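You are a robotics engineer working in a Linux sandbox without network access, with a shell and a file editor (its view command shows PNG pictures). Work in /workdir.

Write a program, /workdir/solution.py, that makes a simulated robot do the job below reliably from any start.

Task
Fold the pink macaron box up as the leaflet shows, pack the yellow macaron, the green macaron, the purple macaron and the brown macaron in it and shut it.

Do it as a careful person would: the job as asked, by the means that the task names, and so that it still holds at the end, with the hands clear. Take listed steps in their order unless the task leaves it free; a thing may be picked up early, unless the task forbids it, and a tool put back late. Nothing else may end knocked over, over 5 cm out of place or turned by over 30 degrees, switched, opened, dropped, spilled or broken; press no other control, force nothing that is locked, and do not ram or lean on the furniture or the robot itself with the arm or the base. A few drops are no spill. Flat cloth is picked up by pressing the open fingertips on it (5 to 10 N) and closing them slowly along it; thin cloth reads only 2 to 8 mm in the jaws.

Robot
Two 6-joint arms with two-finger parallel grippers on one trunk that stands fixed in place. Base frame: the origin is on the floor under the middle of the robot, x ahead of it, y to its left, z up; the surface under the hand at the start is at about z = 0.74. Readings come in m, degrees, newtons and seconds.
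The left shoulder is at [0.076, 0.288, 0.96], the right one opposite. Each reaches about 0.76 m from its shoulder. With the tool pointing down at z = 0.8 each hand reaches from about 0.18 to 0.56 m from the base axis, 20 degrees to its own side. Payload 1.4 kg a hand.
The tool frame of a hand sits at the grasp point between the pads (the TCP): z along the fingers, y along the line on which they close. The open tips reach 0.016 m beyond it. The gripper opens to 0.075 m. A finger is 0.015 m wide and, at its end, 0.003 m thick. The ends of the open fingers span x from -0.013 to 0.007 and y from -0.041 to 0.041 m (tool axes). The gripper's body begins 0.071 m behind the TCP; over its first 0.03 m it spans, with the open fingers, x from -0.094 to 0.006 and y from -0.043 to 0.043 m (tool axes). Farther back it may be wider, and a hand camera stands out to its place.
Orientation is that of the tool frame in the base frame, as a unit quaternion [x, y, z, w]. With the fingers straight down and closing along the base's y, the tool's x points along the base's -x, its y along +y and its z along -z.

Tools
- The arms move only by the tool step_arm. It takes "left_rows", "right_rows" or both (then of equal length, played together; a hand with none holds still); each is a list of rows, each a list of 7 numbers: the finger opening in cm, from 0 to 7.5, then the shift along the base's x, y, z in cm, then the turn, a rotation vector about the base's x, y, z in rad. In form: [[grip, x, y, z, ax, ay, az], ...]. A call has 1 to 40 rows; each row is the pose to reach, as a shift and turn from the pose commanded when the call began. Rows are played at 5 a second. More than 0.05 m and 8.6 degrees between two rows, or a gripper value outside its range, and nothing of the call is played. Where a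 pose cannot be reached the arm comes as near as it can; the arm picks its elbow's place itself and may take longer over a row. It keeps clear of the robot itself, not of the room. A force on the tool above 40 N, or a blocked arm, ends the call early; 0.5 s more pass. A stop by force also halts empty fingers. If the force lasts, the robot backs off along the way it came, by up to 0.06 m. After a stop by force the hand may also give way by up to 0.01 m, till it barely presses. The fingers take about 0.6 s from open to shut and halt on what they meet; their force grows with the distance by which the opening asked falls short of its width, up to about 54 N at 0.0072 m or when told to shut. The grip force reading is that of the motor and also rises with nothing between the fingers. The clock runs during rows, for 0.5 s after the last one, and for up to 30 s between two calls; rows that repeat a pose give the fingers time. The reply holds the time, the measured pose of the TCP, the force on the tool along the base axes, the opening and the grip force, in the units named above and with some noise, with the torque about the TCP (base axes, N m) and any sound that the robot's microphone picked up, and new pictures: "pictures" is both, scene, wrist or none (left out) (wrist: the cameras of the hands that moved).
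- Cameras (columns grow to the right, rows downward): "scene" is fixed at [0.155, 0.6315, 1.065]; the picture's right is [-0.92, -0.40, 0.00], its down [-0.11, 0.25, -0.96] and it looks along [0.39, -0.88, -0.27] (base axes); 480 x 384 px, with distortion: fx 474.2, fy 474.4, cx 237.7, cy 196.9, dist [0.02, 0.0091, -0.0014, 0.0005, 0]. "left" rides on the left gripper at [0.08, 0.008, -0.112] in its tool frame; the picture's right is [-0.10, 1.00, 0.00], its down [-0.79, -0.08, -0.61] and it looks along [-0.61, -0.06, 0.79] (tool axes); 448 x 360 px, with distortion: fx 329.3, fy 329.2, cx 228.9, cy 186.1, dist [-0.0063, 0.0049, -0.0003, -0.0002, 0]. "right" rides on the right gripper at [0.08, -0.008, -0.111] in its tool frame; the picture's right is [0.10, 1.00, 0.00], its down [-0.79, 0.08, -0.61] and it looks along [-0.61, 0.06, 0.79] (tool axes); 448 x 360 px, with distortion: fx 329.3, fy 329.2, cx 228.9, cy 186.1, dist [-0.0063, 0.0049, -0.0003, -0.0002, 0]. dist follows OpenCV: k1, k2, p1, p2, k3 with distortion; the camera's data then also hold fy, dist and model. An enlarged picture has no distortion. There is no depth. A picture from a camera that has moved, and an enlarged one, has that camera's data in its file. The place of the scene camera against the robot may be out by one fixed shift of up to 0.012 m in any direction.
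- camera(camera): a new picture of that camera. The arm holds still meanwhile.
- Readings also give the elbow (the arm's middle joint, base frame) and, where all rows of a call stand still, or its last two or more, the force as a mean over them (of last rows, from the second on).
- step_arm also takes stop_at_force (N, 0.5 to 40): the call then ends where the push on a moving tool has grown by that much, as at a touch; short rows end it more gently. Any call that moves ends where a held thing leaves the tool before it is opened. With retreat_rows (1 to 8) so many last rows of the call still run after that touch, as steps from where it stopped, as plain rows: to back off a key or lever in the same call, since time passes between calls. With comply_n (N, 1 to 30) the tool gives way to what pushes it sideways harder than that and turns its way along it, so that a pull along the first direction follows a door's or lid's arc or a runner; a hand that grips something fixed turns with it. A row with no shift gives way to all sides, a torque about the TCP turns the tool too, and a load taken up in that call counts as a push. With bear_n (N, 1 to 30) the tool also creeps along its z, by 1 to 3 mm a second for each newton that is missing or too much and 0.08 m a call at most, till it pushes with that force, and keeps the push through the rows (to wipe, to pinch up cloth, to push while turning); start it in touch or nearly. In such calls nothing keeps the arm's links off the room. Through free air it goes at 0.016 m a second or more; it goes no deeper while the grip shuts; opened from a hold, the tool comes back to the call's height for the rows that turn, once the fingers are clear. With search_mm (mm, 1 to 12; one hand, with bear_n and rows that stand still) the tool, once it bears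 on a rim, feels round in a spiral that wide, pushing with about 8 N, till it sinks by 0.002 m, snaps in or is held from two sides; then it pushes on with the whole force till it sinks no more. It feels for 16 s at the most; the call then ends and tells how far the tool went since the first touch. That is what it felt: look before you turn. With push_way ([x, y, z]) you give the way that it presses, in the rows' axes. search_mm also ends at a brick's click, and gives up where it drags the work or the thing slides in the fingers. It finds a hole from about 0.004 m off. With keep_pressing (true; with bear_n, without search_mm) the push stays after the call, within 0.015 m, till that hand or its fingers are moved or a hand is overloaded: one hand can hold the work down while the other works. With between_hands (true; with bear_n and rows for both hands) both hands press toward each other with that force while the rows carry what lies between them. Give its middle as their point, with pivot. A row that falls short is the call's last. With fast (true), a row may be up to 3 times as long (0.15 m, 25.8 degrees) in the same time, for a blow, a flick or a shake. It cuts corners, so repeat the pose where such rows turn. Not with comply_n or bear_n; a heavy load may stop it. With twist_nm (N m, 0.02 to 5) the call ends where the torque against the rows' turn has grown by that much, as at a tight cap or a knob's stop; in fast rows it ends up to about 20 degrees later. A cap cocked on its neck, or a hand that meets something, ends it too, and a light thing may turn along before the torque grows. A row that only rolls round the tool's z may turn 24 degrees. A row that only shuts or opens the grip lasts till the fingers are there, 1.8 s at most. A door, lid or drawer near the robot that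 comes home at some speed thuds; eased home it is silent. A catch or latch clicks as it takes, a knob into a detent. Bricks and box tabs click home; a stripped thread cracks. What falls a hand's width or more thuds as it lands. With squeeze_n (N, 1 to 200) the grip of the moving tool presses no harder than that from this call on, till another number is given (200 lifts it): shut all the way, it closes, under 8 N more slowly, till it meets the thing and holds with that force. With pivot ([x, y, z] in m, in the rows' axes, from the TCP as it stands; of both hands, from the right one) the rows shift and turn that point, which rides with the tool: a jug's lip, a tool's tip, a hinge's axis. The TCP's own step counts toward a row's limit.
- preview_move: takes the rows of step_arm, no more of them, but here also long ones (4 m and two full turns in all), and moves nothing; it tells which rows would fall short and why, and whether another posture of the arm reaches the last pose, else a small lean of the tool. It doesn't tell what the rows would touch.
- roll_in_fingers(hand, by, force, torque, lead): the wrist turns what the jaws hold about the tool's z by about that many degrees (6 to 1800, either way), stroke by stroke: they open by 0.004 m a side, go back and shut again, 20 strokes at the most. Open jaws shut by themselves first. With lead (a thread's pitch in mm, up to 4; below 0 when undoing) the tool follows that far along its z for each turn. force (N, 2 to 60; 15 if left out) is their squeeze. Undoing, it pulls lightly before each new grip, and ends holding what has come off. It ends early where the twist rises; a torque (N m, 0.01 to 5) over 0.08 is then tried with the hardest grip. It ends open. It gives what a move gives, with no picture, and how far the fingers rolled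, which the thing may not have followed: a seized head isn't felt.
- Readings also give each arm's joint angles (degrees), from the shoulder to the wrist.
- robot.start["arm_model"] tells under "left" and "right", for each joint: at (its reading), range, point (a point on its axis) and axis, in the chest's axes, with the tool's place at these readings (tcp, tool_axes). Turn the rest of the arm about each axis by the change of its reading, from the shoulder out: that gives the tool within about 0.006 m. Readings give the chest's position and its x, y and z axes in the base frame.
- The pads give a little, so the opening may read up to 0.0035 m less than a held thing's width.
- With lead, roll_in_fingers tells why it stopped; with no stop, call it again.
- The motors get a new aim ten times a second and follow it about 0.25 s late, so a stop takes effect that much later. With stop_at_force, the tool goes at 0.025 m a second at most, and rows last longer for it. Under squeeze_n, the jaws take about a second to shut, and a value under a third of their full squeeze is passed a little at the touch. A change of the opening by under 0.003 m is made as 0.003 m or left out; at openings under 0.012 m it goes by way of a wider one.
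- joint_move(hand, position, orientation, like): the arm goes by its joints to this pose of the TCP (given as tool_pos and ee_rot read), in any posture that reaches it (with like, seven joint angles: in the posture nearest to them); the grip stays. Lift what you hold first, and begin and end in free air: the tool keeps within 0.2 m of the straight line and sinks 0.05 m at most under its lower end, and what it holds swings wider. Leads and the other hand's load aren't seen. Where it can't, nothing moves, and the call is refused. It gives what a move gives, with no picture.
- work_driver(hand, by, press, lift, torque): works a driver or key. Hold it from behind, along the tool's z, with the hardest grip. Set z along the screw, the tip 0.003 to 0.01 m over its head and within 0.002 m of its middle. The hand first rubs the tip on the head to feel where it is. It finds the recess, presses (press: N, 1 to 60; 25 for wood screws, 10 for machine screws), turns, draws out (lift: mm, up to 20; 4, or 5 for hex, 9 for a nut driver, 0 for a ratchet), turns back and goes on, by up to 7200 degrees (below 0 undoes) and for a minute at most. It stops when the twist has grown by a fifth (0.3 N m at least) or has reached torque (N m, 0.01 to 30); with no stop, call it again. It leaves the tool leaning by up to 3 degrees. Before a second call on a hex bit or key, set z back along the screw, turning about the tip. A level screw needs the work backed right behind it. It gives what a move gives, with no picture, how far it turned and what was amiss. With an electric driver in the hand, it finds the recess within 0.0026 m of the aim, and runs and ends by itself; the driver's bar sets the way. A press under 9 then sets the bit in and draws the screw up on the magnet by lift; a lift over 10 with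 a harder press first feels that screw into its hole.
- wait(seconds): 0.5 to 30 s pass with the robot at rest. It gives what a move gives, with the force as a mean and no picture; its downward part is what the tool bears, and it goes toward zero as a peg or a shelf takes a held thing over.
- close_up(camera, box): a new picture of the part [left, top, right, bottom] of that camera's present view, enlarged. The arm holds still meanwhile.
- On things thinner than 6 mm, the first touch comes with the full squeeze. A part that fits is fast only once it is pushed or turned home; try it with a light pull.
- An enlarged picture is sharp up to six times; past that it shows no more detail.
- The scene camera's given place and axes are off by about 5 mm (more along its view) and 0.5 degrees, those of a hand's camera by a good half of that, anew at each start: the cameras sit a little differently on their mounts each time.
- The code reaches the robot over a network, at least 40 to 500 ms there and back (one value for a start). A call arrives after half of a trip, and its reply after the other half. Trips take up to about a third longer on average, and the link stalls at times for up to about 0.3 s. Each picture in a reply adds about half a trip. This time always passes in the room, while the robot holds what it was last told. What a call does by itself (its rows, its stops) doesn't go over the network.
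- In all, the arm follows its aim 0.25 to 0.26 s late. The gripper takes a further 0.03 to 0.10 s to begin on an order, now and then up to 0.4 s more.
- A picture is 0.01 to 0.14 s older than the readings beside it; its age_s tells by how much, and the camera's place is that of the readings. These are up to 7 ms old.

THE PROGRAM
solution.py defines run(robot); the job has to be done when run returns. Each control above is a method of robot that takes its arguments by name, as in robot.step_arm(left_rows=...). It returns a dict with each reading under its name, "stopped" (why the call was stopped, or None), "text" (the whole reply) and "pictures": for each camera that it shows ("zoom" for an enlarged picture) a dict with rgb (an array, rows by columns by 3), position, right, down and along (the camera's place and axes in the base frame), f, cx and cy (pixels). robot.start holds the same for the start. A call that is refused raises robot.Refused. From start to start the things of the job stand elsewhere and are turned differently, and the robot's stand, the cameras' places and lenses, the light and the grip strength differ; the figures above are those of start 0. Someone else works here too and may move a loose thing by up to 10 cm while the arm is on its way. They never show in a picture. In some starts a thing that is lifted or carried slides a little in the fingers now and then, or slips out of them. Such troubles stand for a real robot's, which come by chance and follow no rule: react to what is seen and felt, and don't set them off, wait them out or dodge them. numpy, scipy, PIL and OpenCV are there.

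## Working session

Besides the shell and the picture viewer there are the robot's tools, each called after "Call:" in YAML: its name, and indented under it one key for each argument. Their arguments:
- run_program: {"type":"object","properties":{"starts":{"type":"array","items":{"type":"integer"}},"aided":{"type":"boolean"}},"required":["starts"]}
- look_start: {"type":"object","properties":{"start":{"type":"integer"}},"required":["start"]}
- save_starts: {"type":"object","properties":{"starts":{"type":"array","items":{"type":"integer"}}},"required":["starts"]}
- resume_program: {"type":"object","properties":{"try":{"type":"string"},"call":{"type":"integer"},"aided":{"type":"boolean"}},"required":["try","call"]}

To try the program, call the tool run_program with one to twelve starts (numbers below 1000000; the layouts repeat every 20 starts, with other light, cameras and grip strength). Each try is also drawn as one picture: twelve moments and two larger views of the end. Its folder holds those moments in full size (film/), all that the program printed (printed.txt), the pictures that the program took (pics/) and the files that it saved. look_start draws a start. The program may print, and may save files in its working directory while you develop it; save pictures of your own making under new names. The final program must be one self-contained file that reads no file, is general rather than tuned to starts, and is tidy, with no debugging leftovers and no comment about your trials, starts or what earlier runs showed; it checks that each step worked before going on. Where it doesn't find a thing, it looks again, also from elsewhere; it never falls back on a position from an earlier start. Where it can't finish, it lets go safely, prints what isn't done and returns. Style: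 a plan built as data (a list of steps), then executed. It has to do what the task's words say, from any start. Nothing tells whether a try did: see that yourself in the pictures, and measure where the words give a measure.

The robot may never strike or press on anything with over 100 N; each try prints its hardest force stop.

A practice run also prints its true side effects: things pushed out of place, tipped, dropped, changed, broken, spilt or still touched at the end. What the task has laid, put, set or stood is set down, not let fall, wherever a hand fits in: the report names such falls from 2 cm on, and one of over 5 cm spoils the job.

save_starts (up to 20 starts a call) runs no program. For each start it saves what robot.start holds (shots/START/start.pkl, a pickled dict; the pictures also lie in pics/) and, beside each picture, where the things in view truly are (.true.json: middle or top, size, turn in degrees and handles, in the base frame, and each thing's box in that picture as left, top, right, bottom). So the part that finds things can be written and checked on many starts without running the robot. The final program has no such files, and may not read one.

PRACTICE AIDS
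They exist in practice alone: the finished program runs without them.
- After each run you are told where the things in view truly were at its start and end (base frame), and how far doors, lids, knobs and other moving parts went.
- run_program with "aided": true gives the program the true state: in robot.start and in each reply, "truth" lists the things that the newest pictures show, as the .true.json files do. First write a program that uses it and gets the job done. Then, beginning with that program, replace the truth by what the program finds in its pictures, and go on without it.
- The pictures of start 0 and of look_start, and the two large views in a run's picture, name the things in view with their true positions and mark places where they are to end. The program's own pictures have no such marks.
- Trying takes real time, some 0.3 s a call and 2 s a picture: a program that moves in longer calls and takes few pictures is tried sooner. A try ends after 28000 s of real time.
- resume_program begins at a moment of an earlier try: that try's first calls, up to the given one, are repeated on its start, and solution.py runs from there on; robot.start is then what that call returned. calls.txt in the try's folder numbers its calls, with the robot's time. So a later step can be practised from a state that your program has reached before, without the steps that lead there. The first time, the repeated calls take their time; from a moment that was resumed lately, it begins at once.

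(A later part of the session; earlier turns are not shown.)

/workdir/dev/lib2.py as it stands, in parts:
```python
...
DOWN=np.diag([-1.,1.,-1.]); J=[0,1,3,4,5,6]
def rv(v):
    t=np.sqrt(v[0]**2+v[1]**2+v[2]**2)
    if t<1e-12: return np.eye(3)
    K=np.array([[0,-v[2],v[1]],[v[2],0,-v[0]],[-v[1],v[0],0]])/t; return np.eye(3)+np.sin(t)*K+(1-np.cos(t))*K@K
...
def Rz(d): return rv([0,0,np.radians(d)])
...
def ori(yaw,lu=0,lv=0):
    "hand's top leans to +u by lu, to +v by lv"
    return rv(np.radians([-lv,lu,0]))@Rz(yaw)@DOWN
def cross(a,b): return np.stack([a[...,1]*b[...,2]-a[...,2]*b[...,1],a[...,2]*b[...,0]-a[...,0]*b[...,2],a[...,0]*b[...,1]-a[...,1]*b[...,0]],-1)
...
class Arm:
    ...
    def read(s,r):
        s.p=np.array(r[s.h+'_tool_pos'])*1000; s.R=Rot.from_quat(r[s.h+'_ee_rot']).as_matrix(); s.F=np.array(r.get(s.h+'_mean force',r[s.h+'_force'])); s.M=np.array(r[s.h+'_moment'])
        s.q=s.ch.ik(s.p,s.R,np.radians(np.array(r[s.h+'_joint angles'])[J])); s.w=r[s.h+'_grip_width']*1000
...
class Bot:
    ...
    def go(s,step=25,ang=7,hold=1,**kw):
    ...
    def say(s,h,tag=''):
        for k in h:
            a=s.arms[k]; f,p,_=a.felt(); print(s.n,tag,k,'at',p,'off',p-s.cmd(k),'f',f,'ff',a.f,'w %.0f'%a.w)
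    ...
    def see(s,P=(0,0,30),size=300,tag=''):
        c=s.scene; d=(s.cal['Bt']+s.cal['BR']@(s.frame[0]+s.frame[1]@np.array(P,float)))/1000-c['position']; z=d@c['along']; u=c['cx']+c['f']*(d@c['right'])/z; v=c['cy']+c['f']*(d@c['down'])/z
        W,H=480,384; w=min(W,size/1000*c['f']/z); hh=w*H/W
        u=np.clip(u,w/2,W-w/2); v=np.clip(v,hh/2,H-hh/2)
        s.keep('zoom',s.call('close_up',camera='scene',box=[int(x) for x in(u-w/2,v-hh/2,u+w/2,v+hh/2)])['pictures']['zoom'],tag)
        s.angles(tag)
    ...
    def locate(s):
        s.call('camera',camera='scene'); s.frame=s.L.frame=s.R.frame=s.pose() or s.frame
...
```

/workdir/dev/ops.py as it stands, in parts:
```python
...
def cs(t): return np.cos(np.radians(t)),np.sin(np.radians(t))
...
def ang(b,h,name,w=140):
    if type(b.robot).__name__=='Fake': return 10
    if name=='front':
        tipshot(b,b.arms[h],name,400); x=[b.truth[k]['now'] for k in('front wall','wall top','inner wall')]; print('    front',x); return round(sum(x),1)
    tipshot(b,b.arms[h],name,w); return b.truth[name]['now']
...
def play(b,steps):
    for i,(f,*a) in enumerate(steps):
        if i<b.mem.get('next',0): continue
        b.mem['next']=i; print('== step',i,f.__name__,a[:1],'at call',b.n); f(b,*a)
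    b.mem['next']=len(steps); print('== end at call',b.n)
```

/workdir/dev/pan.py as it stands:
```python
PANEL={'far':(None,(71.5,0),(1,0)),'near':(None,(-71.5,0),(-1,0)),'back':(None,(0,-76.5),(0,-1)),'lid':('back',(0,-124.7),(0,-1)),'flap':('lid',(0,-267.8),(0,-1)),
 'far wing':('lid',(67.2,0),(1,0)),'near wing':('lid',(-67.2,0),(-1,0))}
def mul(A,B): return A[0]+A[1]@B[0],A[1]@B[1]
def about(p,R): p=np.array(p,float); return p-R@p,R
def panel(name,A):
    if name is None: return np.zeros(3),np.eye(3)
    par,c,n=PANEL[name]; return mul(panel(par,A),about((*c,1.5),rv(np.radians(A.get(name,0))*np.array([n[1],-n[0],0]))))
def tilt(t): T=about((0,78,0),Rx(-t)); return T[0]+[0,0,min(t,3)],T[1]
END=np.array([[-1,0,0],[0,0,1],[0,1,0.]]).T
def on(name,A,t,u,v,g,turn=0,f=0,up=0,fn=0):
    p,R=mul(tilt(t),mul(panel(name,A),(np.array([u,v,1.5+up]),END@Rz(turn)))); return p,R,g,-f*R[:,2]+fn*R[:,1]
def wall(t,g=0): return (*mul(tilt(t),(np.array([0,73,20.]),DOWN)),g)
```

Call:
resume_program:
  try: "042_start2"
  call: 241
  aided: true

```text
start 2: the program ran to its end; ended at 471 s after 19 calls; force stops 0; side effects: none; picture: runs/054_start2/film.png
truly, at the start (base frame, m): pink macaron box middle [0.332, -0.008, 0.741], turned -173.0 degrees; macaron middle [0.535, 0.101, 0.757], turned 91.0 degrees; pink macaron box inside top [0.332, -0.009, 0.743], turned -173.0 degrees; macaron middle [0.537, 0.021, 0.757], turned 131.0 degrees; macaron middle [0.538, -0.059, 0.757], turned 171.0 degrees; macaron middle [0.54, -0.139, 0.757], turned -149.0 degrees; pink macaron box back wall middle [0.343, -0.108, 0.741], turned to -0.0 degrees (shut 90.0, open 0.0); pink macaron box right back ear middle [0.249, -0.118, 0.741], turned to 0.0 degrees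 (shut 90.0, open 0.0); pink macaron box lid middle [0.355, -0.203, 0.741], turned to 0.0 degrees (shut 90.0, open 0.0); pink macaron box right lid wing middle [0.27, -0.216, 0.741], turned to 0.0 degrees (shut 90.0, open 0.0); pink macaron box right side middle [0.237, -0.019, 0.741], turned to -0.0 degrees (shut 90.0, open 0.0); pink macaron box left back ear middle [0.438, -0.096, 0.741], turned to 0.0 degrees (shut 90.0, open 0.0); pink macaron box left lid wing middle [0.44, -0.196, 0.741], turned to 0.0 degrees (shut 90.0, open 0.0); pink macaron box right front ear middle [0.225, 0.083, 0.741], turned to -0.0 degrees (shut 90.0, open 0.0); pink macaron box left side middle [0.427, 0.003, 0.741], turned to -0.0 degrees (shut 90.0, open 0.0); pink macaron box front wall middle [0.32, 0.092, 0.741], turned to -0.0 degrees (shut 90.0, open 0.0)
truly, at the end (base frame, m): pink macaron box middle [0.361, 0.008, 0.742], turned -177.0 degrees; macaron middle [0.535, 0.101, 0.757], turned 91.0 degrees; pink macaron box inside top [0.361, 0.006, 0.743], turned -177.0 degrees; macaron middle [0.537, 0.021, 0.757], turned 131.0 degrees; macaron middle [0.538, -0.059, 0.757], turned 171.0 degrees; macaron middle [0.54, -0.139, 0.757], turned -149.0 degrees; pink macaron box wall top middle [0.357, 0.081, 0.789], turned to 92.9 degrees (shut 90.0, open 0.0); pink macaron box inner wall middle [0.357, 0.078, 0.765], turned to 86.3 degrees (shut 90.0, open 0.0); pink macaron box front wall middle [0.356, 0.085, 0.766], turned to 89.4 degrees (shut 90.0, open 0.0); pink macaron box right side middle [0.289, 0.004, 0.766], turned to 89.8 degrees (shut 90.0, open 0.0); pink macaron box left side middle [0.432, 0.012, 0.766], turned to 89.8 degrees (shut 90.0, open 0.0); pink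 macaron box lid middle [0.372, -0.188, 0.742], turned to 0.1 degrees (shut 90.0, open 0.0); pink macaron box right back ear middle [0.32, -0.073, 0.766], turned to 79.6 degrees (shut 90.0, open 0.0); pink macaron box left back ear middle [0.41, -0.068, 0.766], turned to 78.4 degrees (shut 90.0, open 0.0); pink macaron box right lid wing middle [0.287, -0.196, 0.742], turned to 0.0 degrees (shut 90.0, open 0.0); pink macaron box lid flap middle [0.377, -0.279, 0.742], turned to 0.1 degrees (shut 90.0, open 0.0)
truly, parts that move: pink macaron box back wall turns from 90 (shut) to 0 (open) degrees: -0 at the start, -0.1 to -0 on the way, -0.1 at the end; pink macaron box right back ear turns from 90 (shut) to 0 (open) degrees: 0 at the start, 0 to 79.6 on the way, 79.6 at the end; pink macaron box lid turns from 90 (shut) to 0 (open) degrees: 0 at the start, -0.2 to 0.1 on the way, 0.1 at the end; pink macaron box right lid wing turns from 90 (shut) to 0 (open) degrees: 0 at the start, 0 to 0 on the way, 0 at the end; pink macaron box right side turns from 90 (shut) to 0 (open) degrees: -0 at the start, -0 to 89.8 on the way, 89.8 at the end; pink macaron box left back ear turns from 90 (shut) to 0 (open) degrees: 0 at the start, 0 to 78.4 on the way, 78.4 at the end; pink macaron box left lid wing turns from 90 (shut) to 0 (open) degrees: 0 at the start, 0 to 0 on the way, 0 at the end; pink macaron box right front ear turns from 90 (shut) to 0 (open) degrees: -0 at the start, -0 to 90 on the way, 89.6 at the end
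    front [89.5, 79.6, 99.5]
246 268.6 L at [-0.3 68.  53.6] off [-0.3  1.  -0.4] f [ 0.5  0.7 -5.1] ff [ 0.  -0.7 -3. ] w 0
    front [89.5, 79.6, 99.5]
248 268.6 L at [-0.9 69.1 53.8] off [-0.9  2.1 -0.2] f [  1.3  -0.6 -12.9] ff [  0.   -2.6 -12. ] w 0
    front [89.6, 82.4, 98.0]
250 270.0 L at [ 0.3 70.2 53.9] off [0.3 3.2 0.9] f [ -0.2   0.7 -21.4] ff [  0.   -4.4 -20. ] w 0
    front [89.8, 91.5, 89.0]
252 270.3 L at [ 0.3 71.5 53.5] off [0.3 4.5 1.5] f [ -0.4  -0.2 -27.3] ff [  0.   -5.9 -27. ] w 0
    front [90.3, 94.2, 86.3]
254 270.8 L at [-0.2 73.  52.3] off [-0.2  6.   1.3] f [  0.2  -0.9 -32.1] ff [  0.   -7.3 -33. ] w 0
   255  box 0 0 0.0 tilt 0 rbe=80 rs=90 lbe=78 rfe=90 ls=90 fw=90 lfe~90 wt=94 iw=86
    front [89.4, 92.9, 86.3]
    front [89.4, 92.9, 86.3]
   260  box 0 0 0.0 tilt 0 rbe=80 rs=90 lbe=78 rfe=90 ls=90 fw=89 lfe~90 wt=93 iw=86
```

```bash
cd /workdir; ls runs/046*/ runs/046*/film | head -30; tail -25 runs/046*/solution.py 2>/dev/null | cut -c1-260; cat runs/046*/printed.txt | cut -c1-170 | head -20; cat dev/mg.py; cat /tmp/s.py
```

```text
runs/046_start2/:
calls.txt
film
film.png
log.pkl
pics
printed.txt
solution.py
states.pkl

runs/046_start2/film:
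00_465s.png
01_465s.png
02_490s.png
03_490s.png
04_518s.png
05_518s.png
06_548s.png
07_548s.png
08_578s.png
09_578s.png
10_606s.png
11_606s.png
def wall(t,g=0): return (*mul(tilt(t),(np.array([0,73,20.]),DOWN)),g)
def crease(b,name,c,n,O,zh,r=29):
    c=np.array([*c,0.]); n=np.array([*n,0.]); b.R.tip=np.array([0,0,16.])
    def p(t,f,r=r): C,S=cs(t); return (c+(r*C+4*S)*n+(np.interp(t,[80,130],[zh,1.5])+r*S-1.5*C)*Z,O,0,f*(-S*n+C*Z))
    b.go(R=[(c+35*n+90*Z,O,0),(c+35*n+(zh+22)*Z,)])
    b.go(R=[p(t,f) for t,f in((70,0),(85,2),(100,3),(115,4),(130,5))],step=5); b.say('R',ang(b,'R',name,300))
    track(b,'R',[p(t,f) for t,f in((145,6),(158,8),(170,10),(175,14))],talk=True); b.say('R',ang(b,'R',name,300)); b.see((0,-200,50),400)
    b.go(R=[p(t,0,r+3) for t in(160,140,120,100)]+[(c+8*n+90*Z,)],step=8); b.see((0,-200,50),400)
def shut(b):
    A=dict(back=3,lid=6); T=14; b.R.tip=np.array([0,0,16.])
    def P(bw,l,t,H,s=125,gap=0,f=0):
        p,R=mul(tilt(t),mul(panel('lid',dict(back=bw,lid=l)),(np.array([0,-124.7-s,-3.-gap]),np.eye(3)))); return p,ori(0,0,H-90),0,f*R[:,2]
    b.go(R=[((0,-330,90),ori(0,0,-55),0)],L=[wall(3),wall(T)]); b.go(R=[P(3,6,T,35,170,25),P(3,6,T,35,125,25)])
    b.go(R=[P(bw,6,t,35,f=1) for bw,t in((5,T),(15,8),(25,2),(35,0))],L=[wall(t) for t in(T,8,2,0)],step=50); b.see((0,-100,80),500)
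    b.go(R=[P(bw,l,0,H,s,f=1.5) for bw,l,H,s in((50,8,35,120),(70,10,38,115),(88,12,45,110),(92,20,50,105))]); b.see((0,-100,80),500); b.say('LR')
    O=ori(0,0,45)
    b.go(L=[((0,73,21),None,25),((0,80,62),),((0,95,70),O,0),((0,72,60),)]); b.go(L=[((0,72,53),None,None,(0,-1,-8))],step=2); b.see((0,0,80),400); b.say('LR')
    for part in (((35,55),(50,60),(60,65)),((66,65),(72,65)),((76,65),(80,65))):
        b.go(R=[P(90,l,0,H,100,f=2) for l,H in part],step=8); b.see((0,0,60),300); b.say('LR')
    b.go(L=[((0,72,55),),((0,100,70),)],step=8)
    for l,f in((86,4),(90,8),(90,16)):
        b.go(R=[P(90,l,0,65,100,f=f)],step=4,hold=3); b.see((0,0,60),300); b.say('R')
    b.go(R=[P(90,90,0,65,100,gap=4),P(90,90,0,65,100,gap=110)],step=8,hold=10); b.see((0,0,60),300)
def main(b):
    b.mem['next']=0; play(b,[(crease,'lid flap',(0,-266),(0,-1),ori(0),22),(crease,'left lid wing',(67.2,-205),(1,0),ori(90,0,-10),10),(crease,'right lid wing',(-67.2,-205),(-1,0),ori(90,0,-10),10),(shut,)])
== step 0 crease ['lid flap'] at call 292
295 134.1 R at [  -1.9 -247.5   25.3] off [-1.9  2.9  0.6] f [ 1.5  2.9 -3.8] ff [ 0.   3.8 -3.2] w 0
     track [  -2.9 -241.1   18.8] err [-2.9  3.4 -0.6] f [ 3.4  2.7 -3. ]
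     track [  -2.7 -237.7   11.7] err [-2.7  2.9 -2. ] f [ 3.7  2.1 -3.3]
     track [  -1.2 -237.7    7.9] err [-1.2  0.5 -0.1] f [ 3.9  0.3 -8.6]
     track [   3.7 -235.8    9.5] err [3.7 1.7 4. ] f [ -4.4  -1.8 -18.7]
300 172.0 R at [   3.7 -235.8    9.5] off [-1.7  7.1  1.8] f [ -4.4  -1.8 -18.7] ff [  0.    1.2 -13.9] w 0
   301  box 2 4 -0.4 tilt 0 bw~31 rbe~83 rlw=67 rs=89 lbe~83 llw=66 rfe=90 ls=89 fw=90 lfe=90 wt=75 iw=105 lf=172
   303  box 2 4 -0.4 tilt 0 bw~31 rbe~83 l=4 rlw=67 rs=89 lbe~83 llw=66 rfe=90 ls=89 fw=90 lfe=90 wt=75 iw=105 lf=99
== step 1 crease ['left lid wing'] at call 303
306 102.6 R at [  54.1 -207.5   23.3] off [ 2.5 -2.5 -1.3] f [-6.3 -0.2  1.6] ff [-3.8  0.  -3.2] w 0
     track [  54.4 -205.1   17.8] err [ 8.7 -0.1 -1.5] f [-5.7 -0.8 -1.2]
     track [  51.2 -206.    14.3] err [ 9.4 -1.   0.6] f [-8.6  0.5 -1.8]
     track [  44.5 -203.6    7.7] err [ 5.2  1.4 -0.3] f [-7.8 -0.  -0.5]
     track [  44.4 -203.9    5.4] err [ 5.7  1.1 -0.2] f [-7.4  1.5 -3. ]
311 109.0 R at [  44.4 -203.9    5.4] off [24.4  1.4 -1.2] f [-7.4  1.5 -3. ] ff [ -1.2   0.  -13.9] w 0
   312  box -7 8 -5.6 tilt 0 rbe~83 rlw~67 rs=89 lbe~79 llw=109 rfe=90 ls=89 fw=90 lfe=90 wt=75 iw=105 lf=99
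   314  box -2 3 -1.9 tilt 0 rbe~83 l=6 rlw~67 rs=89 lbe=78 llw=66 rfe=90 ls=89 fw=90 lfe=90 wt=75 iw=105 lf=98
== step 2 crease ['right lid wing'] at call 314
317 104.8 R at [ -54.3 -208.4   24.3] off [-2.7 -3.4 -0.4] f [ 4.1  2.1 -0.9] ff [ 3.8  0.  -3.2] w 0
"nominal margins for pose pairs"
import sys,pickle,numpy as np
from scipy.spatial import cKDTree
from clr2 import hand
STATE=None
exec(open('/workdir/dev/lib2.py').read().split('class Short')[0])
st=pickle.load(open('/workdir/shots/2/start.pkl','rb')); CH={'L':Chain(st['arm_model']['left']),'R':Chain(st['arm_model']['right'])}
from functools import lru_cache
@lru_cache(None)
def HP(g,h): return np.vstack(list(hand(g,1 if h=='L' else -1).values()))
def arm(h,B,p,O,g,tip=(0,0,16),yaw=0):
    c=CH[h]; R=Rz(yaw)@O; t=np.array([*B,740.])+Rz(yaw)@np.array(p,float)-R@np.array(tip,float)
    q=c.at.copy(); R0=c.fk(q)[1]; d=logR(R@R0.T); t0=c.fk(q)[0]
    for k in(.33,.66,1): q=c.ik(t0+(t-t0)*k,rv(d*k)@R0,q)
    t2,R2,P,A=c.fk(q); err=np.linalg.norm(t2-t)
    W=HP(g,h)@R.T+t; l=[P[2],P[3],t+R@[-42.5,0,-167],t+R@[-42.5,0,-131]]
    return dict(W=W,L=np.vstack([a+(b-a)*np.linspace(0,1,12)[:,None] for a,b in zip(l,l[1:])]),q=np.degrees(q),lim=-99 if err>1 else min(np.degrees(np.minimum(q-c.lim[:,0],c.lim[:,1]-q)).min(),160-np.degrees(q[2])),plat=np.hypot(np.maximum(W[:,0]-146,0),np.maximum(W[:,2]-844,0)).min()-20)
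def pair(a,b): return cKDTree(a['W']).query(b['W'])[0].min()-8,np.linalg.norm(a['L'][:,None]-b['L'],axis=2).min()-142
import sys; sys.path.insert(0,'/workdir/dev')
from mg import *
exec(open('/workdir/dev/pan.py').read())
for B in((340,60),(340,100),(300,100)):
  for T,H in((30,5),(35,12),(45,20)):
    o=[]
    for v,dn in((-310,25),(-200,25),(-118,5)):
        p,R=mul(tilt(T),(np.array([0,v,-dn]),np.eye(3))); r=arm('R',B,p,ori(0,0,H-90),0); o.append('%s %s %3.0f'%(p[1:].round(),r['q'][2:5].round(),r['lim']))
    w=wall(T); l=arm('L',B,w[0],w[1],10)
    print(B,T,H,*o,'L %.0f'%l['lim'],np.round(pair(l,r)))
```

```bash
cd /workdir; for r in 044 045 047 049; do echo "## $r"; cat runs/${r}*/printed.txt | cut -c1-150 | grep -v "^    front" | head -34; done
```

```text
## 044
== step 0 grab [] at call 241
243  L at [-2.5 74.3 21.5] off [-2.5  1.3  1.4] f [-2.7  1.5 -6.7] ff [0. 0. 0.] w 8
   247  box 3 12 0.4 tilt 27 bw~-1 rbe=80 rs=89 lbe=78 rfe=90 ls=89 fw=90 lfe~90 wt=78 iw=102
247  L at [-3.9 85.3 21.9] off [-3.8  2.3 -1.1] f [ 2.5 -0.8 -3. ] ff [0. 0. 0.] w 8
== step 1 raise_ [] at call 247
   251  box 3 12 0.4 tilt 28 bw~-1 rbe=80 l=-1 rs=89 lbe~78 rfe~90 ls=89 fw=90 lfe~90 wt=78 iw=102
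251  R at [   0.4 -214.5  150.4] off [ 0.4 -0.8 -2.5] f [-3.  -0.2  2. ] ff [0. 0. 0.] w 2
   253  box 4 3 -0.1 tilt 1 bw~-1 rbe=80 l=7 rs=89 lbe~78 rfe~90 ls=89 fw=90 lfe~90 wt=78 iw=102 lf=-1
253  L at [-4.1 75.1 22.3] off [-4.1  2.1  2.3] f [  2.   -1.9 -11.1] ff [0. 0. 0.] w 8
253  R at [  -1.1 -235.1   76.5] off [-1.1 -2.6 -1.1] f [2.  2.3 0. ] ff [ 0.  -1.2  4.5] w 2
state 21.0 7.2
   255  box 4 3 0.4 tilt 3 bw~-1 rbe=81 l=35 rs=89 lbe~78 rfe~90 ls=88 fw=90 lfe~90 wt=79 iw=102 lf=-2
255  L at [-4.8 75.7 22.5] off [-4.7  2.7  2.5] f [ 3.2 -2.3 -9.4] ff [0. 0. 0.] w 9
255  R at [  -2.3 -179.2  143.1] off [ -2.3 -10.8  -5.5] f [2.2 5.5 0.6] ff [0.  1.4 4.4] w 2
state 30.5 34.9
LIMIT right [41.7 47.8 48.4 89.2 89.4 36.8]
   257  box 2 4 -0.4 tilt 0 bw~-1 rbe=89 l=10 rs=89 lbe~78 rfe~90 ls=89 fw=90 lfe~90 wt=76 iw=104 lf=-2
257  L at [-5.2 76.1 22.5] off [-5.2  3.   2.5] f [ 2.6 -1.3 -9.8] ff [0. 0. 0.] w 8
257  R at [ -2.3 -85.2 178.7] off [-2.3 -2.7  3.8] f [ 0.2  3.6 -0.7] ff [0.  3.4 3.1] w 2
state 81.0 10.1
   259  box 3 4 -0.0 tilt 0 bw=31 rbe=83 l=13 rs=89 lbe=83 rfe~90 ls=89 fw=90 lfe~90 wt=76 iw=104
== step 2 wing [1] at call 259
   260  box 3 4 -0.0 tilt 0 bw=31 rbe=83 l=13 rs=89 lbe=83 rfe~90 ls=89 fw=90 lfe~90 wt=76 iw=104
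state 32.5 13.0
   264  box 3 4 -0.1 tilt 0 bw~31 rbe=82 l=16 rs=89 lbe~83 rfe~90 ls=89 fw=90 lfe=90 wt=76 iw=104
264  R at [  85.1 -192.8  102.4] off [-0.8 -0.4 -1.5] f [-3.7 -0.4  0.2] ff [0. 0. 0.] w 2
   266  box 2 4 -0.2 tilt 0 bw~31 rbe=83 l=13 rs=89 lbe~83 llw=68 rfe~90 ls=89 fw=90 lfe=90 wt=76 iw=104
266  L at [-3.2 75.8 22.2] off [-3.2  2.8  2.2] f [ 0.2 -0.9 -8.5] ff [0. 0. 0.] w 8
266  R at [  76.3 -182.2  114.5] off [ 2.6 -2.4 -1.8] f [-4.9 -1.   3.9] ff [0. 0. 0.] w 2
   268  box 1 3 -1.1 tilt 0 bw~31 rbe~83 l=11 rs=89 lbe~83 llw=124 rfe~90 ls=89 fw=90 lfe=90 wt=76 iw=104 lf=-12
268  L at [-3.2 75.9 22.2] off [-3.2  2.9  2.2] f [ 0.1 -0.8 -9.6] ff [0. 0. 0.] w 8
268  R at [  58.8 -188.7  111.4] off [ 3.6 -6.6 -2.6] f [-3.9  1.   0.7] ff [0. 0. 0.] w 2
   270  box 2 3 -0.4 tilt 0 bw~31 rbe=83 l~11 rs=89 lbe=83 llw=66 rfe~90 ls=89 fw=90 lfe=90 wt=76 iw=104 lf=-1
== step 3 wing [-1] at call 270
## 045
== step 0 near [] at call 270
   276  box 2 7 -0.1 tilt 11 bw~31 rbe=83 l=14 rlw=45 rs=89 lbe~83 llw~66 rfe=90 ls=89 fw=90 lfe~90 wt=75 iw=105 lf=-1
276  R at [ -79.1 -156.5  166.4] off [ 1.3 -0.  -0. ] f [-2.1 -2.1  0.4] ff [0. 0. 0.] w 2
   278  box 3 7 0.2 tilt 11 bw~31 rbe=83 l=15 rlw=64 rs=89 lbe~83 llw~66 rfe=90 ls=89 fw=90 lfe~90 wt=75 iw=105 lf=-1
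278  L at [-1.4 81.3 22.4] off [-1.4  4.  -1.2] f [-0.5 -1.1 -0.7] ff [0. 0. 0.] w 8
278  R at [ -74.6 -155.1  167.2] off [ 0.5 -1.7 -1.4] f [ 2.3  3.4 -1.1] ff [0. 0. 0.] w 2
   280  box 1 7 -0.6 tilt 11 bw~31 rbe~83 l=15 rlw=128 rs=89 lbe~83 llw=66 rfe=90 ls=89 fw=90 lfe~90 wt=75 iw=105 lf=-4
280  L at [-3.8 81.  22.9] off [-3.8  3.7 -0.7] f [ 2.3 -0.8  1.4] ff [0. 0. 0.] w 8
280  R at [ -53.5 -156.2  167. ] off [ 1.6 -0.6 -0. ] f [ 1.   1.7 -2.2] ff [0. 0. 0.] w 2
   282  box 1 6 -0.5 tilt 11 bw~31 rbe=83 l~15 rlw=67 rs=89 lbe=83 llw~66 rfe=90 ls=89 fw=90 lfe~90 wt=75 iw=105 lf=-1
== step 1 flap [] at call 283
   285  box 3 3 -0.6 tilt 0 bw~31 rbe=83 l=13 rlw~67 rs=89 lbe=83 llw~66 rfe=90 ls=89 fw=90 lfe~90 wt=75 iw=105 lf=-1
state 32.5 13.2
   288  box 3 3 -0.4 tilt 0 bw~31 rbe~83 l=6 rlw=67 rs=89 lbe~83 llw=66 rfe=90 ls=89 fw=90 lfe~90 wt=75 iw=105 lf=68
288  L at [-3.  75.6 22.5] off [-3.   2.6  2.5] f [ 1.8 -1.9 -6.3] ff [0. 0. 0.] w 8
288  R at [ -20.5 -269.2   25.3] off [-0.5  0.9  0.7] f [-0.1  0.5 -1.2] ff [0. 0. 0.] w 2
   290  box 2 3 -0.4 tilt 0 bw~31 rbe~83 l=5 rlw=67 rs=89 lbe~83 llw=66 rfe=90 ls=89 fw=90 lfe~90 wt=75 iw=105 lf=128
290  L at [-3.8 76.2 22.6] off [-3.8  3.2  2.6] f [ 2.6 -1.9 -6.2] ff [0. 0. 0.] w 8
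290  R at [ -20.6 -259.7   22.7] off [-0.6  0.5  0.6] f [ 2.3  2.7 -2.7] ff [0. 0. 0.] w 2
   292  box 2 0 -0.4 tilt 0 bw~31 rbe~83 l=8 rlw=67 rs=89 lbe~83 llw=66 rfe=90 ls=89 fw=90 lfe~90 wt=75 iw=105 lf=67
state 2.5 7.6
== end at call 292
## 047
== step 0 crease ['left lid wing'] at call 303
305 79.5 R at [  47.6 -208.1   18.7] off [ 0.8 -3.   3.5] f [  1.4  -1.  -13.6] ff [ 0.  0. -8.] w 73
307 119.9 R at [  38.3 -209.9   19.1] off [ 6.9 -4.9  5.3] f [  4.1   1.4 -19. ] ff [  0.   0. -12.] w 42
   308  box 2 4 -0.9 tilt 0 bw~31 rbe~83 rlw=67 rs=89 lbe~83 llw=120 rfe=90 ls=89 fw=90 lfe~90 wt=75 iw=105 lf=99
310 159.9 R at [  38.  -210.5   10.1] off [12.  -5.5  4.6] f [  2.4   0.5 -24.9] ff [  0.   0. -18.] w 26
   311  box 2 4 -0.9 tilt 0 bw~31 rbe~83 rlw=67 rs=89 lbe~83 llw=160 rfe=90 ls=89 fw=90 lfe~90 wt=75 iw=105 lf=99
313 167.3 R at [  34.6 -211.5    5.1] off [ 8.8 -6.5  0.9] f [  1.3   0.3 -27.6] ff [  0.   0. -24.] w 26
   315  box 1 5 -1.1 tilt 0 bw~31 rbe~83 l=4 rlw=67 rs=89 lbe~83 llw=94 rfe=90 ls=89 fw=90 lfe~90 wt=75 iw=105 lf=99
== step 1 crease ['right lid wing'] at call 315
317 73.9 R at [ -50.6 -205.9   18.6] off [-3.8 -0.9  3.4] f [ -0.4   0.  -14.2] ff [ 0.  0. -8.] w 72
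319 113.9 R at [ -42.4 -205.3   19. ] off [-11.   -0.3   5.1] f [  1.9   0.4 -13.5] ff [  0.   0. -12.] w 42
   320  box 1 4 -0.7 tilt 0 bw~31 rbe~83 rlw=114 rs=89 lbe~83 llw=94 rfe=90 ls=89 fw=90 lfe~90 wt=75 iw=105 lf=98
322 148.6 R at [ -41.1 -204.2    9.2] off [-15.1   0.8   3.7] f [ -1.8  -1.9 -17.4] ff [  0.   0. -18.] w 26
   323  box 1 4 -0.7 tilt 0 bw~31 rbe~83 rlw=149 rs=89 lbe~83 llw=94 rfe=90 ls=89 fw=90 lfe~90 wt=75 iw=105 lf=98
325 159.1 R at [ -42.4 -206.     7.8] off [-16.5  -1.    3.6] f [ -1.   -1.1 -26.5] ff [  0.   0. -24.] w 25
   327  box 5 4 1.2 tilt 0 bw~31 rbe~83 l=4 rlw=88 rs=89 lbe~83 llw=94 rfe=90 ls=89 fw=90 lfe~90 wt=75 iw=105 lf=98
== step 2 shut [] at call 327
   331  box 3 7 -0.4 tilt 13 bw~31 rbe~80 l=4 rlw=88 rs=89 lbe~78 llw=93 rfe=90 ls=89 fw=90 lfe~90 wt=74 iw=106 lf=98
   333  box 5 -1 -0.4 tilt 1 bw~31 rbe~80 l=21 rlw=88 rs=89 lbe~78 llw=93 rfe=90 ls=88 fw=90 lfe~90 wt=74 iw=106 lf=98
   335  box 5 -0 -0.2 tilt 1 bw=10 rbe=80 l~21 rlw=88 rs=88 lbe=79 llw~93 rfe=90 ls=88 fw=90 lfe~90 wt=74 iw=106 lf~98
335  L at [-2.  72.6 22.5] off [-2.  -0.4  2.5] f [ 2.1 -2.1 -7.3] ff [0. 0. 0.] w 8
335  R at [ -3.  -38.9 149.7] off [-3.   0.8  1. ] f [4.8 2.4 1.3] ff [ 0.   1.4 -0.6] w 0
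   338  box 5 2 0.2 tilt 0 bw=11 rbe=80 l~21 rlw=88 rs=88 lbe=79 llw~93 rfe=90 ls=88 fw=91 lfe~90 wt=73 iw=106 lf~98
338  L at [-1.3 69.5 56.8] off [-1.3 -2.6  3.8] f [ -2.1  -2.5 -11.4] ff [ 0. -1. -8.] w 0
338  R at [ -1.9 -38.6 150.2] off [-1.8  1.1  1.5] f [3.4 1.6 0.1] ff [ 0.   1.4 -0.6] w 0
   340  box 5 1 0.2 tilt 0 bw=11 rbe=80 l~21 rlw=88 rs=88 lbe=79 llw~93 rfe=90 ls=88 fw=91 lfe~90 wt=73 iw=106 lf~98
340  L at [-2.  69.5 56.7] off [-2.  -2.5  3.7] f [ -0.3  -2.  -10.4] ff [ 0. -1. -8.] w 0
340  R at [ -3.3   6.7 102.4] off [-3.3 -1.1 -1.2] f [ 5.4  4.2 -0.5] ff [ 0.   1.  -1.7] w 0
   342  box 5 1 0.2 tilt 0 bw=11 rbe=80 l~21 rlw=88 rs=88 lbe=79 llw~93 rfe=90 ls=88 fw=91 lfe~90 wt=73 iw=106 lf~98
342  L at [-1.5 69.9 56.1] off [-1.5 -2.2  3.1] f [-1.1 -2.3 -9.6] ff [ 0. -1. -8.] w 0
342  R at [-2.6 15.  82.2] off [-2.6 -2.2 -2.7] f [ 4.2  3.4 -0.1] ff [ 0.   0.6 -1.9] w 0
   344  box 5 1 0.2 tilt 0 bw=11 rbe=80 l~21 rlw=88 rs=88 lbe=79 llw~93 rfe=90 ls=88 fw=91 lfe~90 wt=73 iw=106 lf~98
344  L at [-2.1 69.5 56.6] off [-2.1 -2.6  3.6] f [ 0.  -1.5 -9.7] ff [ 0. -1. -8.] w 0
344  R at [-0.9 20.6 69.1] off [-0.8 -0.6 -2.4] f [-0.1  0.3 -0.5] ff [ 0.   0.3 -2. ] w 0
## 049
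== step 0 up [] at call 327
   332  box 4 26 -0.0 tilt 41 bw=7 rbe=80 l=5 rlw~88 rs=89 lbe=78 llw~94 rfe=90 ls=89 fw=90 lfe~90 wt=74 iw=106 lf~98
   334  box 0 2 -2.1 tilt 4 bw=25 rbe=80 l=26 rlw~88 rs=88 lbe=80 llw=93 rfe=90 ls=88 fw=90 lfe~90 wt=74 iw=106 lf~98
334  L at [-4.4 76.7 23.3] off [-4.4  3.7  3.3] f [ 2.1 -3.  -9.5] ff [0. 0. 0.] w 9
334  R at [  -3.  -106.6   21.4] off [-3.  -3.9 -5.1] f [1.7 5.2 0.7] ff [0.  4.6 3.9] w 0
   336  box 1 10 -0.6 tilt 0 bw=88 rbe=89 l=13 rlw=88 rs=88 lbe=89 llw=93 rfe=90 ls~88 fw=90 lfe~90 wt=73 iw=107 lf~98
336  L at [-3.5 82.  22.2] off [-3.5  9.   2.2] f [-0.6 -2.7 -8.7] ff [0. 0. 0.] w 8
336  R at [  3.2 -76.3  41.1] off [3.2 4.2 3.6] f [-0.9  0.8  4.6] ff [0. 6. 0.] w 0
   338  box 1 9 -0.7 tilt 0 bw=35 rbe=83 l=12 rlw=88 rs=88 lbe=83 llw=93 rfe=90 ls~88 fw=90 lfe~90 wt=73 iw=107 lf~98
== step 1 shut [] at call 338
   340  box 2 3 -0.7 tilt 0 bw=34 rbe=83 l=12 rlw=88 rs~88 lbe=83 llw=93 rfe=90 ls~88 fw=90 lfe~90 wt=72 iw=107 lf~98
   343  box 2 -2 -1.8 tilt 18 bw=46 rbe=85 l=12 rlw~88 rs=88 lbe=85 llw~93 rfe=90 ls=88 fw=90 lfe~90 wt=46 iw=71 lf~98
343  L at [ 3.3 83.4 35.5] off [ 3.3  3.4 -2.5] f [-2.8 -1.7  2.3] ff [ 0. -4.  0.] w 0
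343  R at [  1.  -77.5  41.9] off [1.1 3.  2.4] f [-0.4  2.2  0.6] ff [0. 4. 0.] w 0
   345  box 2 -1 -1.4 tilt 28 bw=48 rbe=85 l=12 rlw~88 rs=88 lbe=85 llw~93 rfe=90 ls=88 fw=90 lfe~90 wt=46 iw=71 lf~98
345  L at [ 2.7 86.3 33.4] off [ 2.7  6.3 -4.6] f [-2.  -2.8  3.6] ff [ 0. -4.  0.] w 0
345  R at [ -1.  -72.8  66.6] off [-1.  -3.  -4.7] f [ 3.5  6.8 -1.6] ff [ 0.   4.3 -2.5] w 0
   347  box 2 3 -1.8 tilt 24 bw=64 rbe=87 l=14 rlw~88 rs=88 lbe=87 llw~93 rfe=90 ls=88 fw=90 lfe~90 wt=46 iw=71 lf~98
347  L at [ 2.1 89.8 31.3] off [ 2.1  9.8 -6.7] f [-0.8 -4.2  3.3] ff [ 0. -4.  0.] w 0
347  R at [ -2.4 -73.7  56.7] off [ -2.4 -19.  -11.3] f [ 3.7  9.9 -2.9] ff [ 0.   2.5 -4.3] w 0
   349  box -2 16 -3.6 tilt 22 bw=74 rbe=88 l=15 rlw~88 rs=88 lbe=88 llw~93 rfe=90 ls=88 fw=90 lfe~90 wt=46 iw=71 lf~98
349  L at [  1.9 102.3  23.6] off [  1.9  22.3 -14.4] f [ -0.7 -10.1   2.7] ff [ 0. -4.  0.] w 0
349  R at [-10.9 -65.6  51.8] off [-10.9 -55.8 -19.7] f [ 4.1 19.  -5.1] ff [ 0.   0.5 -2.1] w 0
   351  box -5 25 -4.8 tilt 19 bw=84 rbe=89 l=15 rlw~88 rs=88 lbe=89 llw~93 rfe=90 ls=88 fw=90 lfe~90 wt=46 iw=71 lf~98
351  L at [  2.3 110.9  19. ] off [  2.3  30.9 -19. ] f [ -1.8 -13.6   0.7] ff [ 0. -4.  0.] w 0
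351  R at [-16.6 -59.9  44.6] off [-16.5 -81.7 -24. ] f [ 4.8 24.4 -5.2] ff [ 0.   0.2 -1.5] w 0
   353  box -7 29 -5.5 tilt 15 bw=90 rbe=90 l=15 rlw~88 rs=88 lbe=90 llw=93 rfe=90 ls=88 fw=90 lfe~90 wt=46 iw=71 lf~98
353  R at [-18.1 -57.9  33.5] off [-18.1 -85.8 -28.5] f [ 4.8 24.  -4.2] ff [ 0.   0.3 -4. ] w 0
   355  box -5 30 -3.1 tilt 10 bw=91 rbe=98 l=18 rlw~88 rs=88 lbe=98 llw=93 rfe=90 ls=88 fw=90 lfe~90 wt=46 iw=71 lf~98
355  R at [-10.5 -53.8  23.8] off [-10.5 -82.3 -30.9] f [-0.9 17.4 -6.8] ff [ 0.  0. -8.] w 0
   357  box -5 30 -2.7 tilt 7 bw=94 rbe=144 l=19 rlw~88 rs=87 lbe=147 llw=93 rfe=91 ls=87 fw=90 lfe~90 wt=43 iw=71 lf~98
357  R at [ -8.7 -52.7  15.4] off [ -8.6 -81.2 -39.3] f [-2.1 14.3 -7.7] ff [  0.   0. -16.] w 0
   360  box -1 54 -3.1 tilt 41 bw=62 rbe=85 l=16 rlw~88 rs=84 lbe=86 llw~93 rfe=97 ls=86 fw=91 lfe~90 wt=42 iw=70 lf~98
== end at call 360
```

```bash
cd /workdir/dev; cat > e21.py <<'E'
def move(b,B,yaw=0):
    c=b.cal; b.frame=b.L.frame=b.R.frame=(c['BR'].T@(np.array([*B,740.])-c['Bt']),c['BR'].T@Rz(yaw))
def K(bw,t,H,r=36,gap=0,f=0,yaw=-20):
    p,R=mul(tilt(t),mul(panel('back',dict(back=bw)),(np.array([0,-76.5-r,-2.5-gap]),np.eye(3)))); return p,Rz(yaw*cs(H)[0])@ori(0,0,H-90),0,f*R[:,2]
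def grab(b):
    b.locate(); b.L.tip=b.R.tip=np.array([0,0,16.])
    b.go(L=[((0,73,80),DOWN,40),wall(0,40),wall(0),wall(0)],step=15,hold=3,squeeze_n=35); b.say('L')
def up(b):
    T=42; b.go(R=[((0,-300,100),ori(0,0,-20),0),((0,-335,60),ori(0,0,-55))]); b.go(L=[wall(3)]); move(b,(340,100)); b.go(L=[wall(3),wall(14),wall(28),wall(T)])
    b.go(R=[K(0,T,20,140,80),K(0,T,18,36,20)]); b.see((0,-100,100),500)
    S=((0,T,18),(10,31,18),(20,20,18),(32,10,18),(50,0,20))
    b.go(R=[K(*x,f=min(x[0]/4,6)) for x in S],L=[wall(x[1]) for x in S],step=50,ang=12); b.see((0,-100,80),500); b.say('LR')
    b.go(R=[K(bw,0,H,f=6) for bw,H in((60,24),(75,28),(90,30))],step=6); b.see((0,-100,80),500); b.say('LR')
    b.go(R=[K(bw,0,H) for bw,H in((75,28),(55,22),(40,18))]+[K(40,0,18,70,25)],step=8); b.see((0,-100,80),500)
A0=dict(back=35,lid=10)
def farwing(b,top=130):
    name='far wing'; A=A0; T=0
    b.go(R=[K(35,0,18,150,70)]); move(b,(340,90)); b.go(L=[wall(3),wall(0)],R=[on('lid',A,0,0,-350,70,up=-50)])
    def W(a,v,g): return on(name,{**A,name:a},T,86,v,g,0)
    b.go(R=[W(0,-335,70),W(0,-232,70),W(0,-232,0)],step=20,hold=3); b.say('R')
    b.go(R=[W(a,-232,0) for a in range(10,top+1,10)]); b.see((0,-130,130),400); b.say('LR')
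    b.go(R=[W(a,-232,0) for a in range(top,69,-10)]+[W(70,-232,20),W(70,-335,20)],step=15); b.see((0,-130,130),400)
def near(b,top=130,T=12):
    s=-1; name='near wing'; a0=45; A=A0
    move(b,(340,100),-10); b.go(L=[wall(3),wall(T)],R=[on('lid',A,T,60,-345,70)])
    def W(a,v,g,k=1): return on(name,{**A,name:a},T,s*86,v,g,-180*k)
    b.go(R=[on('lid',A,T,u,-335,70,turn) for u,turn in((0,-45),(-40,-90))])
    b.go(R=[W(a0,-335,70),W(a0,-232,70),W(a0,-232,0)],step=20,hold=3); b.say('R')
    b.go(R=[W(a,-232,0) for a in range(a0+5,top+1,10)]); b.see((0,-130,130),400); b.say('LR')
    b.go(R=[W(a,-232,0) for a in range(top,69,-10)]+[W(70,-232,20),W(70,-335,20)],step=15); b.see((0,-130,130),400)
    b.go(R=[on('lid',A,T,u,-345,70,turn) for u,turn in((-40,-45),(-20,0))])
def flap(b,top=130):
    A=A0; move(b,(340,60),0); b.go(L=[wall(3),wall(0)],R=[on('lid',A,0,-20,-345,70)])
    b.go(R=[on('flap',A,0,-20,-278,70),on('flap',A,0,-20,-278,0)],step=15,hold=3)
    def F(k,f,g=0,v=-278): return on('flap',dict(back=A['back']*(1-k)+4*k,lid=A['lid']*(1-k),flap=f),0,-20,v,g)
    b.go(R=[F(k,k*70) for k in np.arange(.1,1.01,.1)]+[F(1,f) for f in range(75,top+1,5)]); b.see((0,-200,50),400); b.say('LR')
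    b.go(R=[F(1,f) for f in range(top,69,-10)]+[F(1,70,30),F(1,70,30,-330)]); b.see((0,-200,50),400)
def press(b,name='lid flap',c=(0,-266),n=(0,-1),zh=22,r=29):
    O=DOWN; c=np.array([*c,0.]); n=np.array([*n,0.])
    def p(t,f,r=r): C,S=cs(t); return (c+(r*C+4*S)*n+(np.interp(t,[80,130],[zh,1.5])+r*S-1.5*C)*Z,O,0,f*(-S*n+C*Z))
    b.go(R=[(c+35*n+90*Z,O,0),(c+35*n+(zh+22)*Z,)])
    b.go(R=[p(t,f) for t,f in((70,0),(85,2),(100,3),(115,4),(130,5),(145,6),(158,8),(170,10),(175,14))],step=4,hold=2); b.say('R',ang(b,'R',name,300))
    b.go(R=[p(t,0,r+3) for t in(160,140,120,100)]+[(c+8*n+90*Z,)],step=8); b.see((0,-200,50),400)
def crease(b,name,c,n,yaw=90,lv=-10,r=29,D=42):
    c=np.array([*c,0.]); n=np.array([*n,0.]); ax=cross(n,Z)
    def two(I,Q,f=0):
        I=np.array(I,float); Q=np.array(Q,float); d=Q-I; m=(I+Q)/2
        return (c+m[0]*n+m[1]*Z,rv(ax*np.arctan2(d[1],d[0]))@ori(yaw,0,lv),np.linalg.norm(d),-f*Z)
    def p(t,f,I=(-D,3)): C,S=cs(t); return two(I,(r*C+1.5*S,1.5+r*S-1.5*C),f)
    b.go(R=[two((-D,80),(29,100)),two((-D,12),(29,32)),two((-D,4),(24,30)),p(66,8)],step=12); b.say('R',ang(b,'R',name,400))
    b.go(R=[p(t,f) for t,f in((85,8),(100,9),(115,10),(130,12),(140,12))],step=3,ang=3,hold=2); b.say('R',ang(b,'R',name,400))
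    b.go(R=[p(145,8,(-D-2,18)),p(158,10,(-52,20)),p(170,14,(-54,16)),p(175,20,(-54,14))],step=3,ang=3,hold=2); b.say('R',ang(b,'R',name,400)); b.see((0,-200,50),400)
    b.go(R=[p(t,0,(-54,20)) for t in(170,140,110)]+[two((-54,30),(10,40)),two((-54,80),(10,90))],step=8); b.see((0,-200,50),400)
def main(b):
    b.mem['next']=0; play(b,[(grab,),(up,),(farwing,),(near,),(flap,),(press,),(crease,'left lid wing',(67.2,-205),(1,0)),(crease,'right lid wing',(-67.2,-205),(-1,0)),(up,)])
E
RES="054 260" ./mk ops.py pan.py e21.py
```

```text
calls 321
LIMIT right [ 24.5  63.8  70.4  88.9  66.2 -75.3]
step 1 up [] at call 262 {'lim': (0, 1), 'low': (-6, 10)}
step 2 farwing [] at call 273 {'low': (-3, 1)}
step 7 crease ['right lid wing'] at call 304 {'lim': (4, 2)}
step 8 up [] at call 310 {'low': (-6, 10)}
```

```bash
cd /workdir/dev; python3 - <<'E'
s=open('e21.py').read()
s=s.replace("T=42; b.go(R=[((0,-300,100),ori(0,0,-20),0),((0,-335,60),ori(0,0,-55))]); b.go(L=[wall(3)]); move(b,(340,100)); b.go(L=[wall(3),wall(14),wall(28),wall(T)])",
"T=42; b.go(L=[wall(3)]); move(b,(340,100)); b.go(L=[wall(3)],R=[((0,-280,100),ori(0,0,-20),0),((0,-335,60),ori(0,0,-55))]); b.go(L=[wall(14),wall(28),wall(T)])")
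s=s.replace("((75,28),(55,22),(40,18))]+[K(40,0,18,70,25)]","((75,28),(55,22),(45,20))]+[K(40,0,20,70,20)]").replace("K(35,0,18,150,70)","K(35,0,20,150,65)")
open('e21.py','w').write(s)
E
RES="054 260" ./mk ops.py pan.py e21.py
```

```text
calls 321
LIMIT right [ 24.5  63.8  70.4  88.9  66.2 -75.3]
step 1 up [] at call 262 {'low': (-3, 10)}
step 2 farwing [] at call 273 {'low': (3, 1)}
step 7 crease ['right lid wing'] at call 304 {'lim': (4, 2)}
step 8 up [] at call 310 {'low': (-2, 10)}
```

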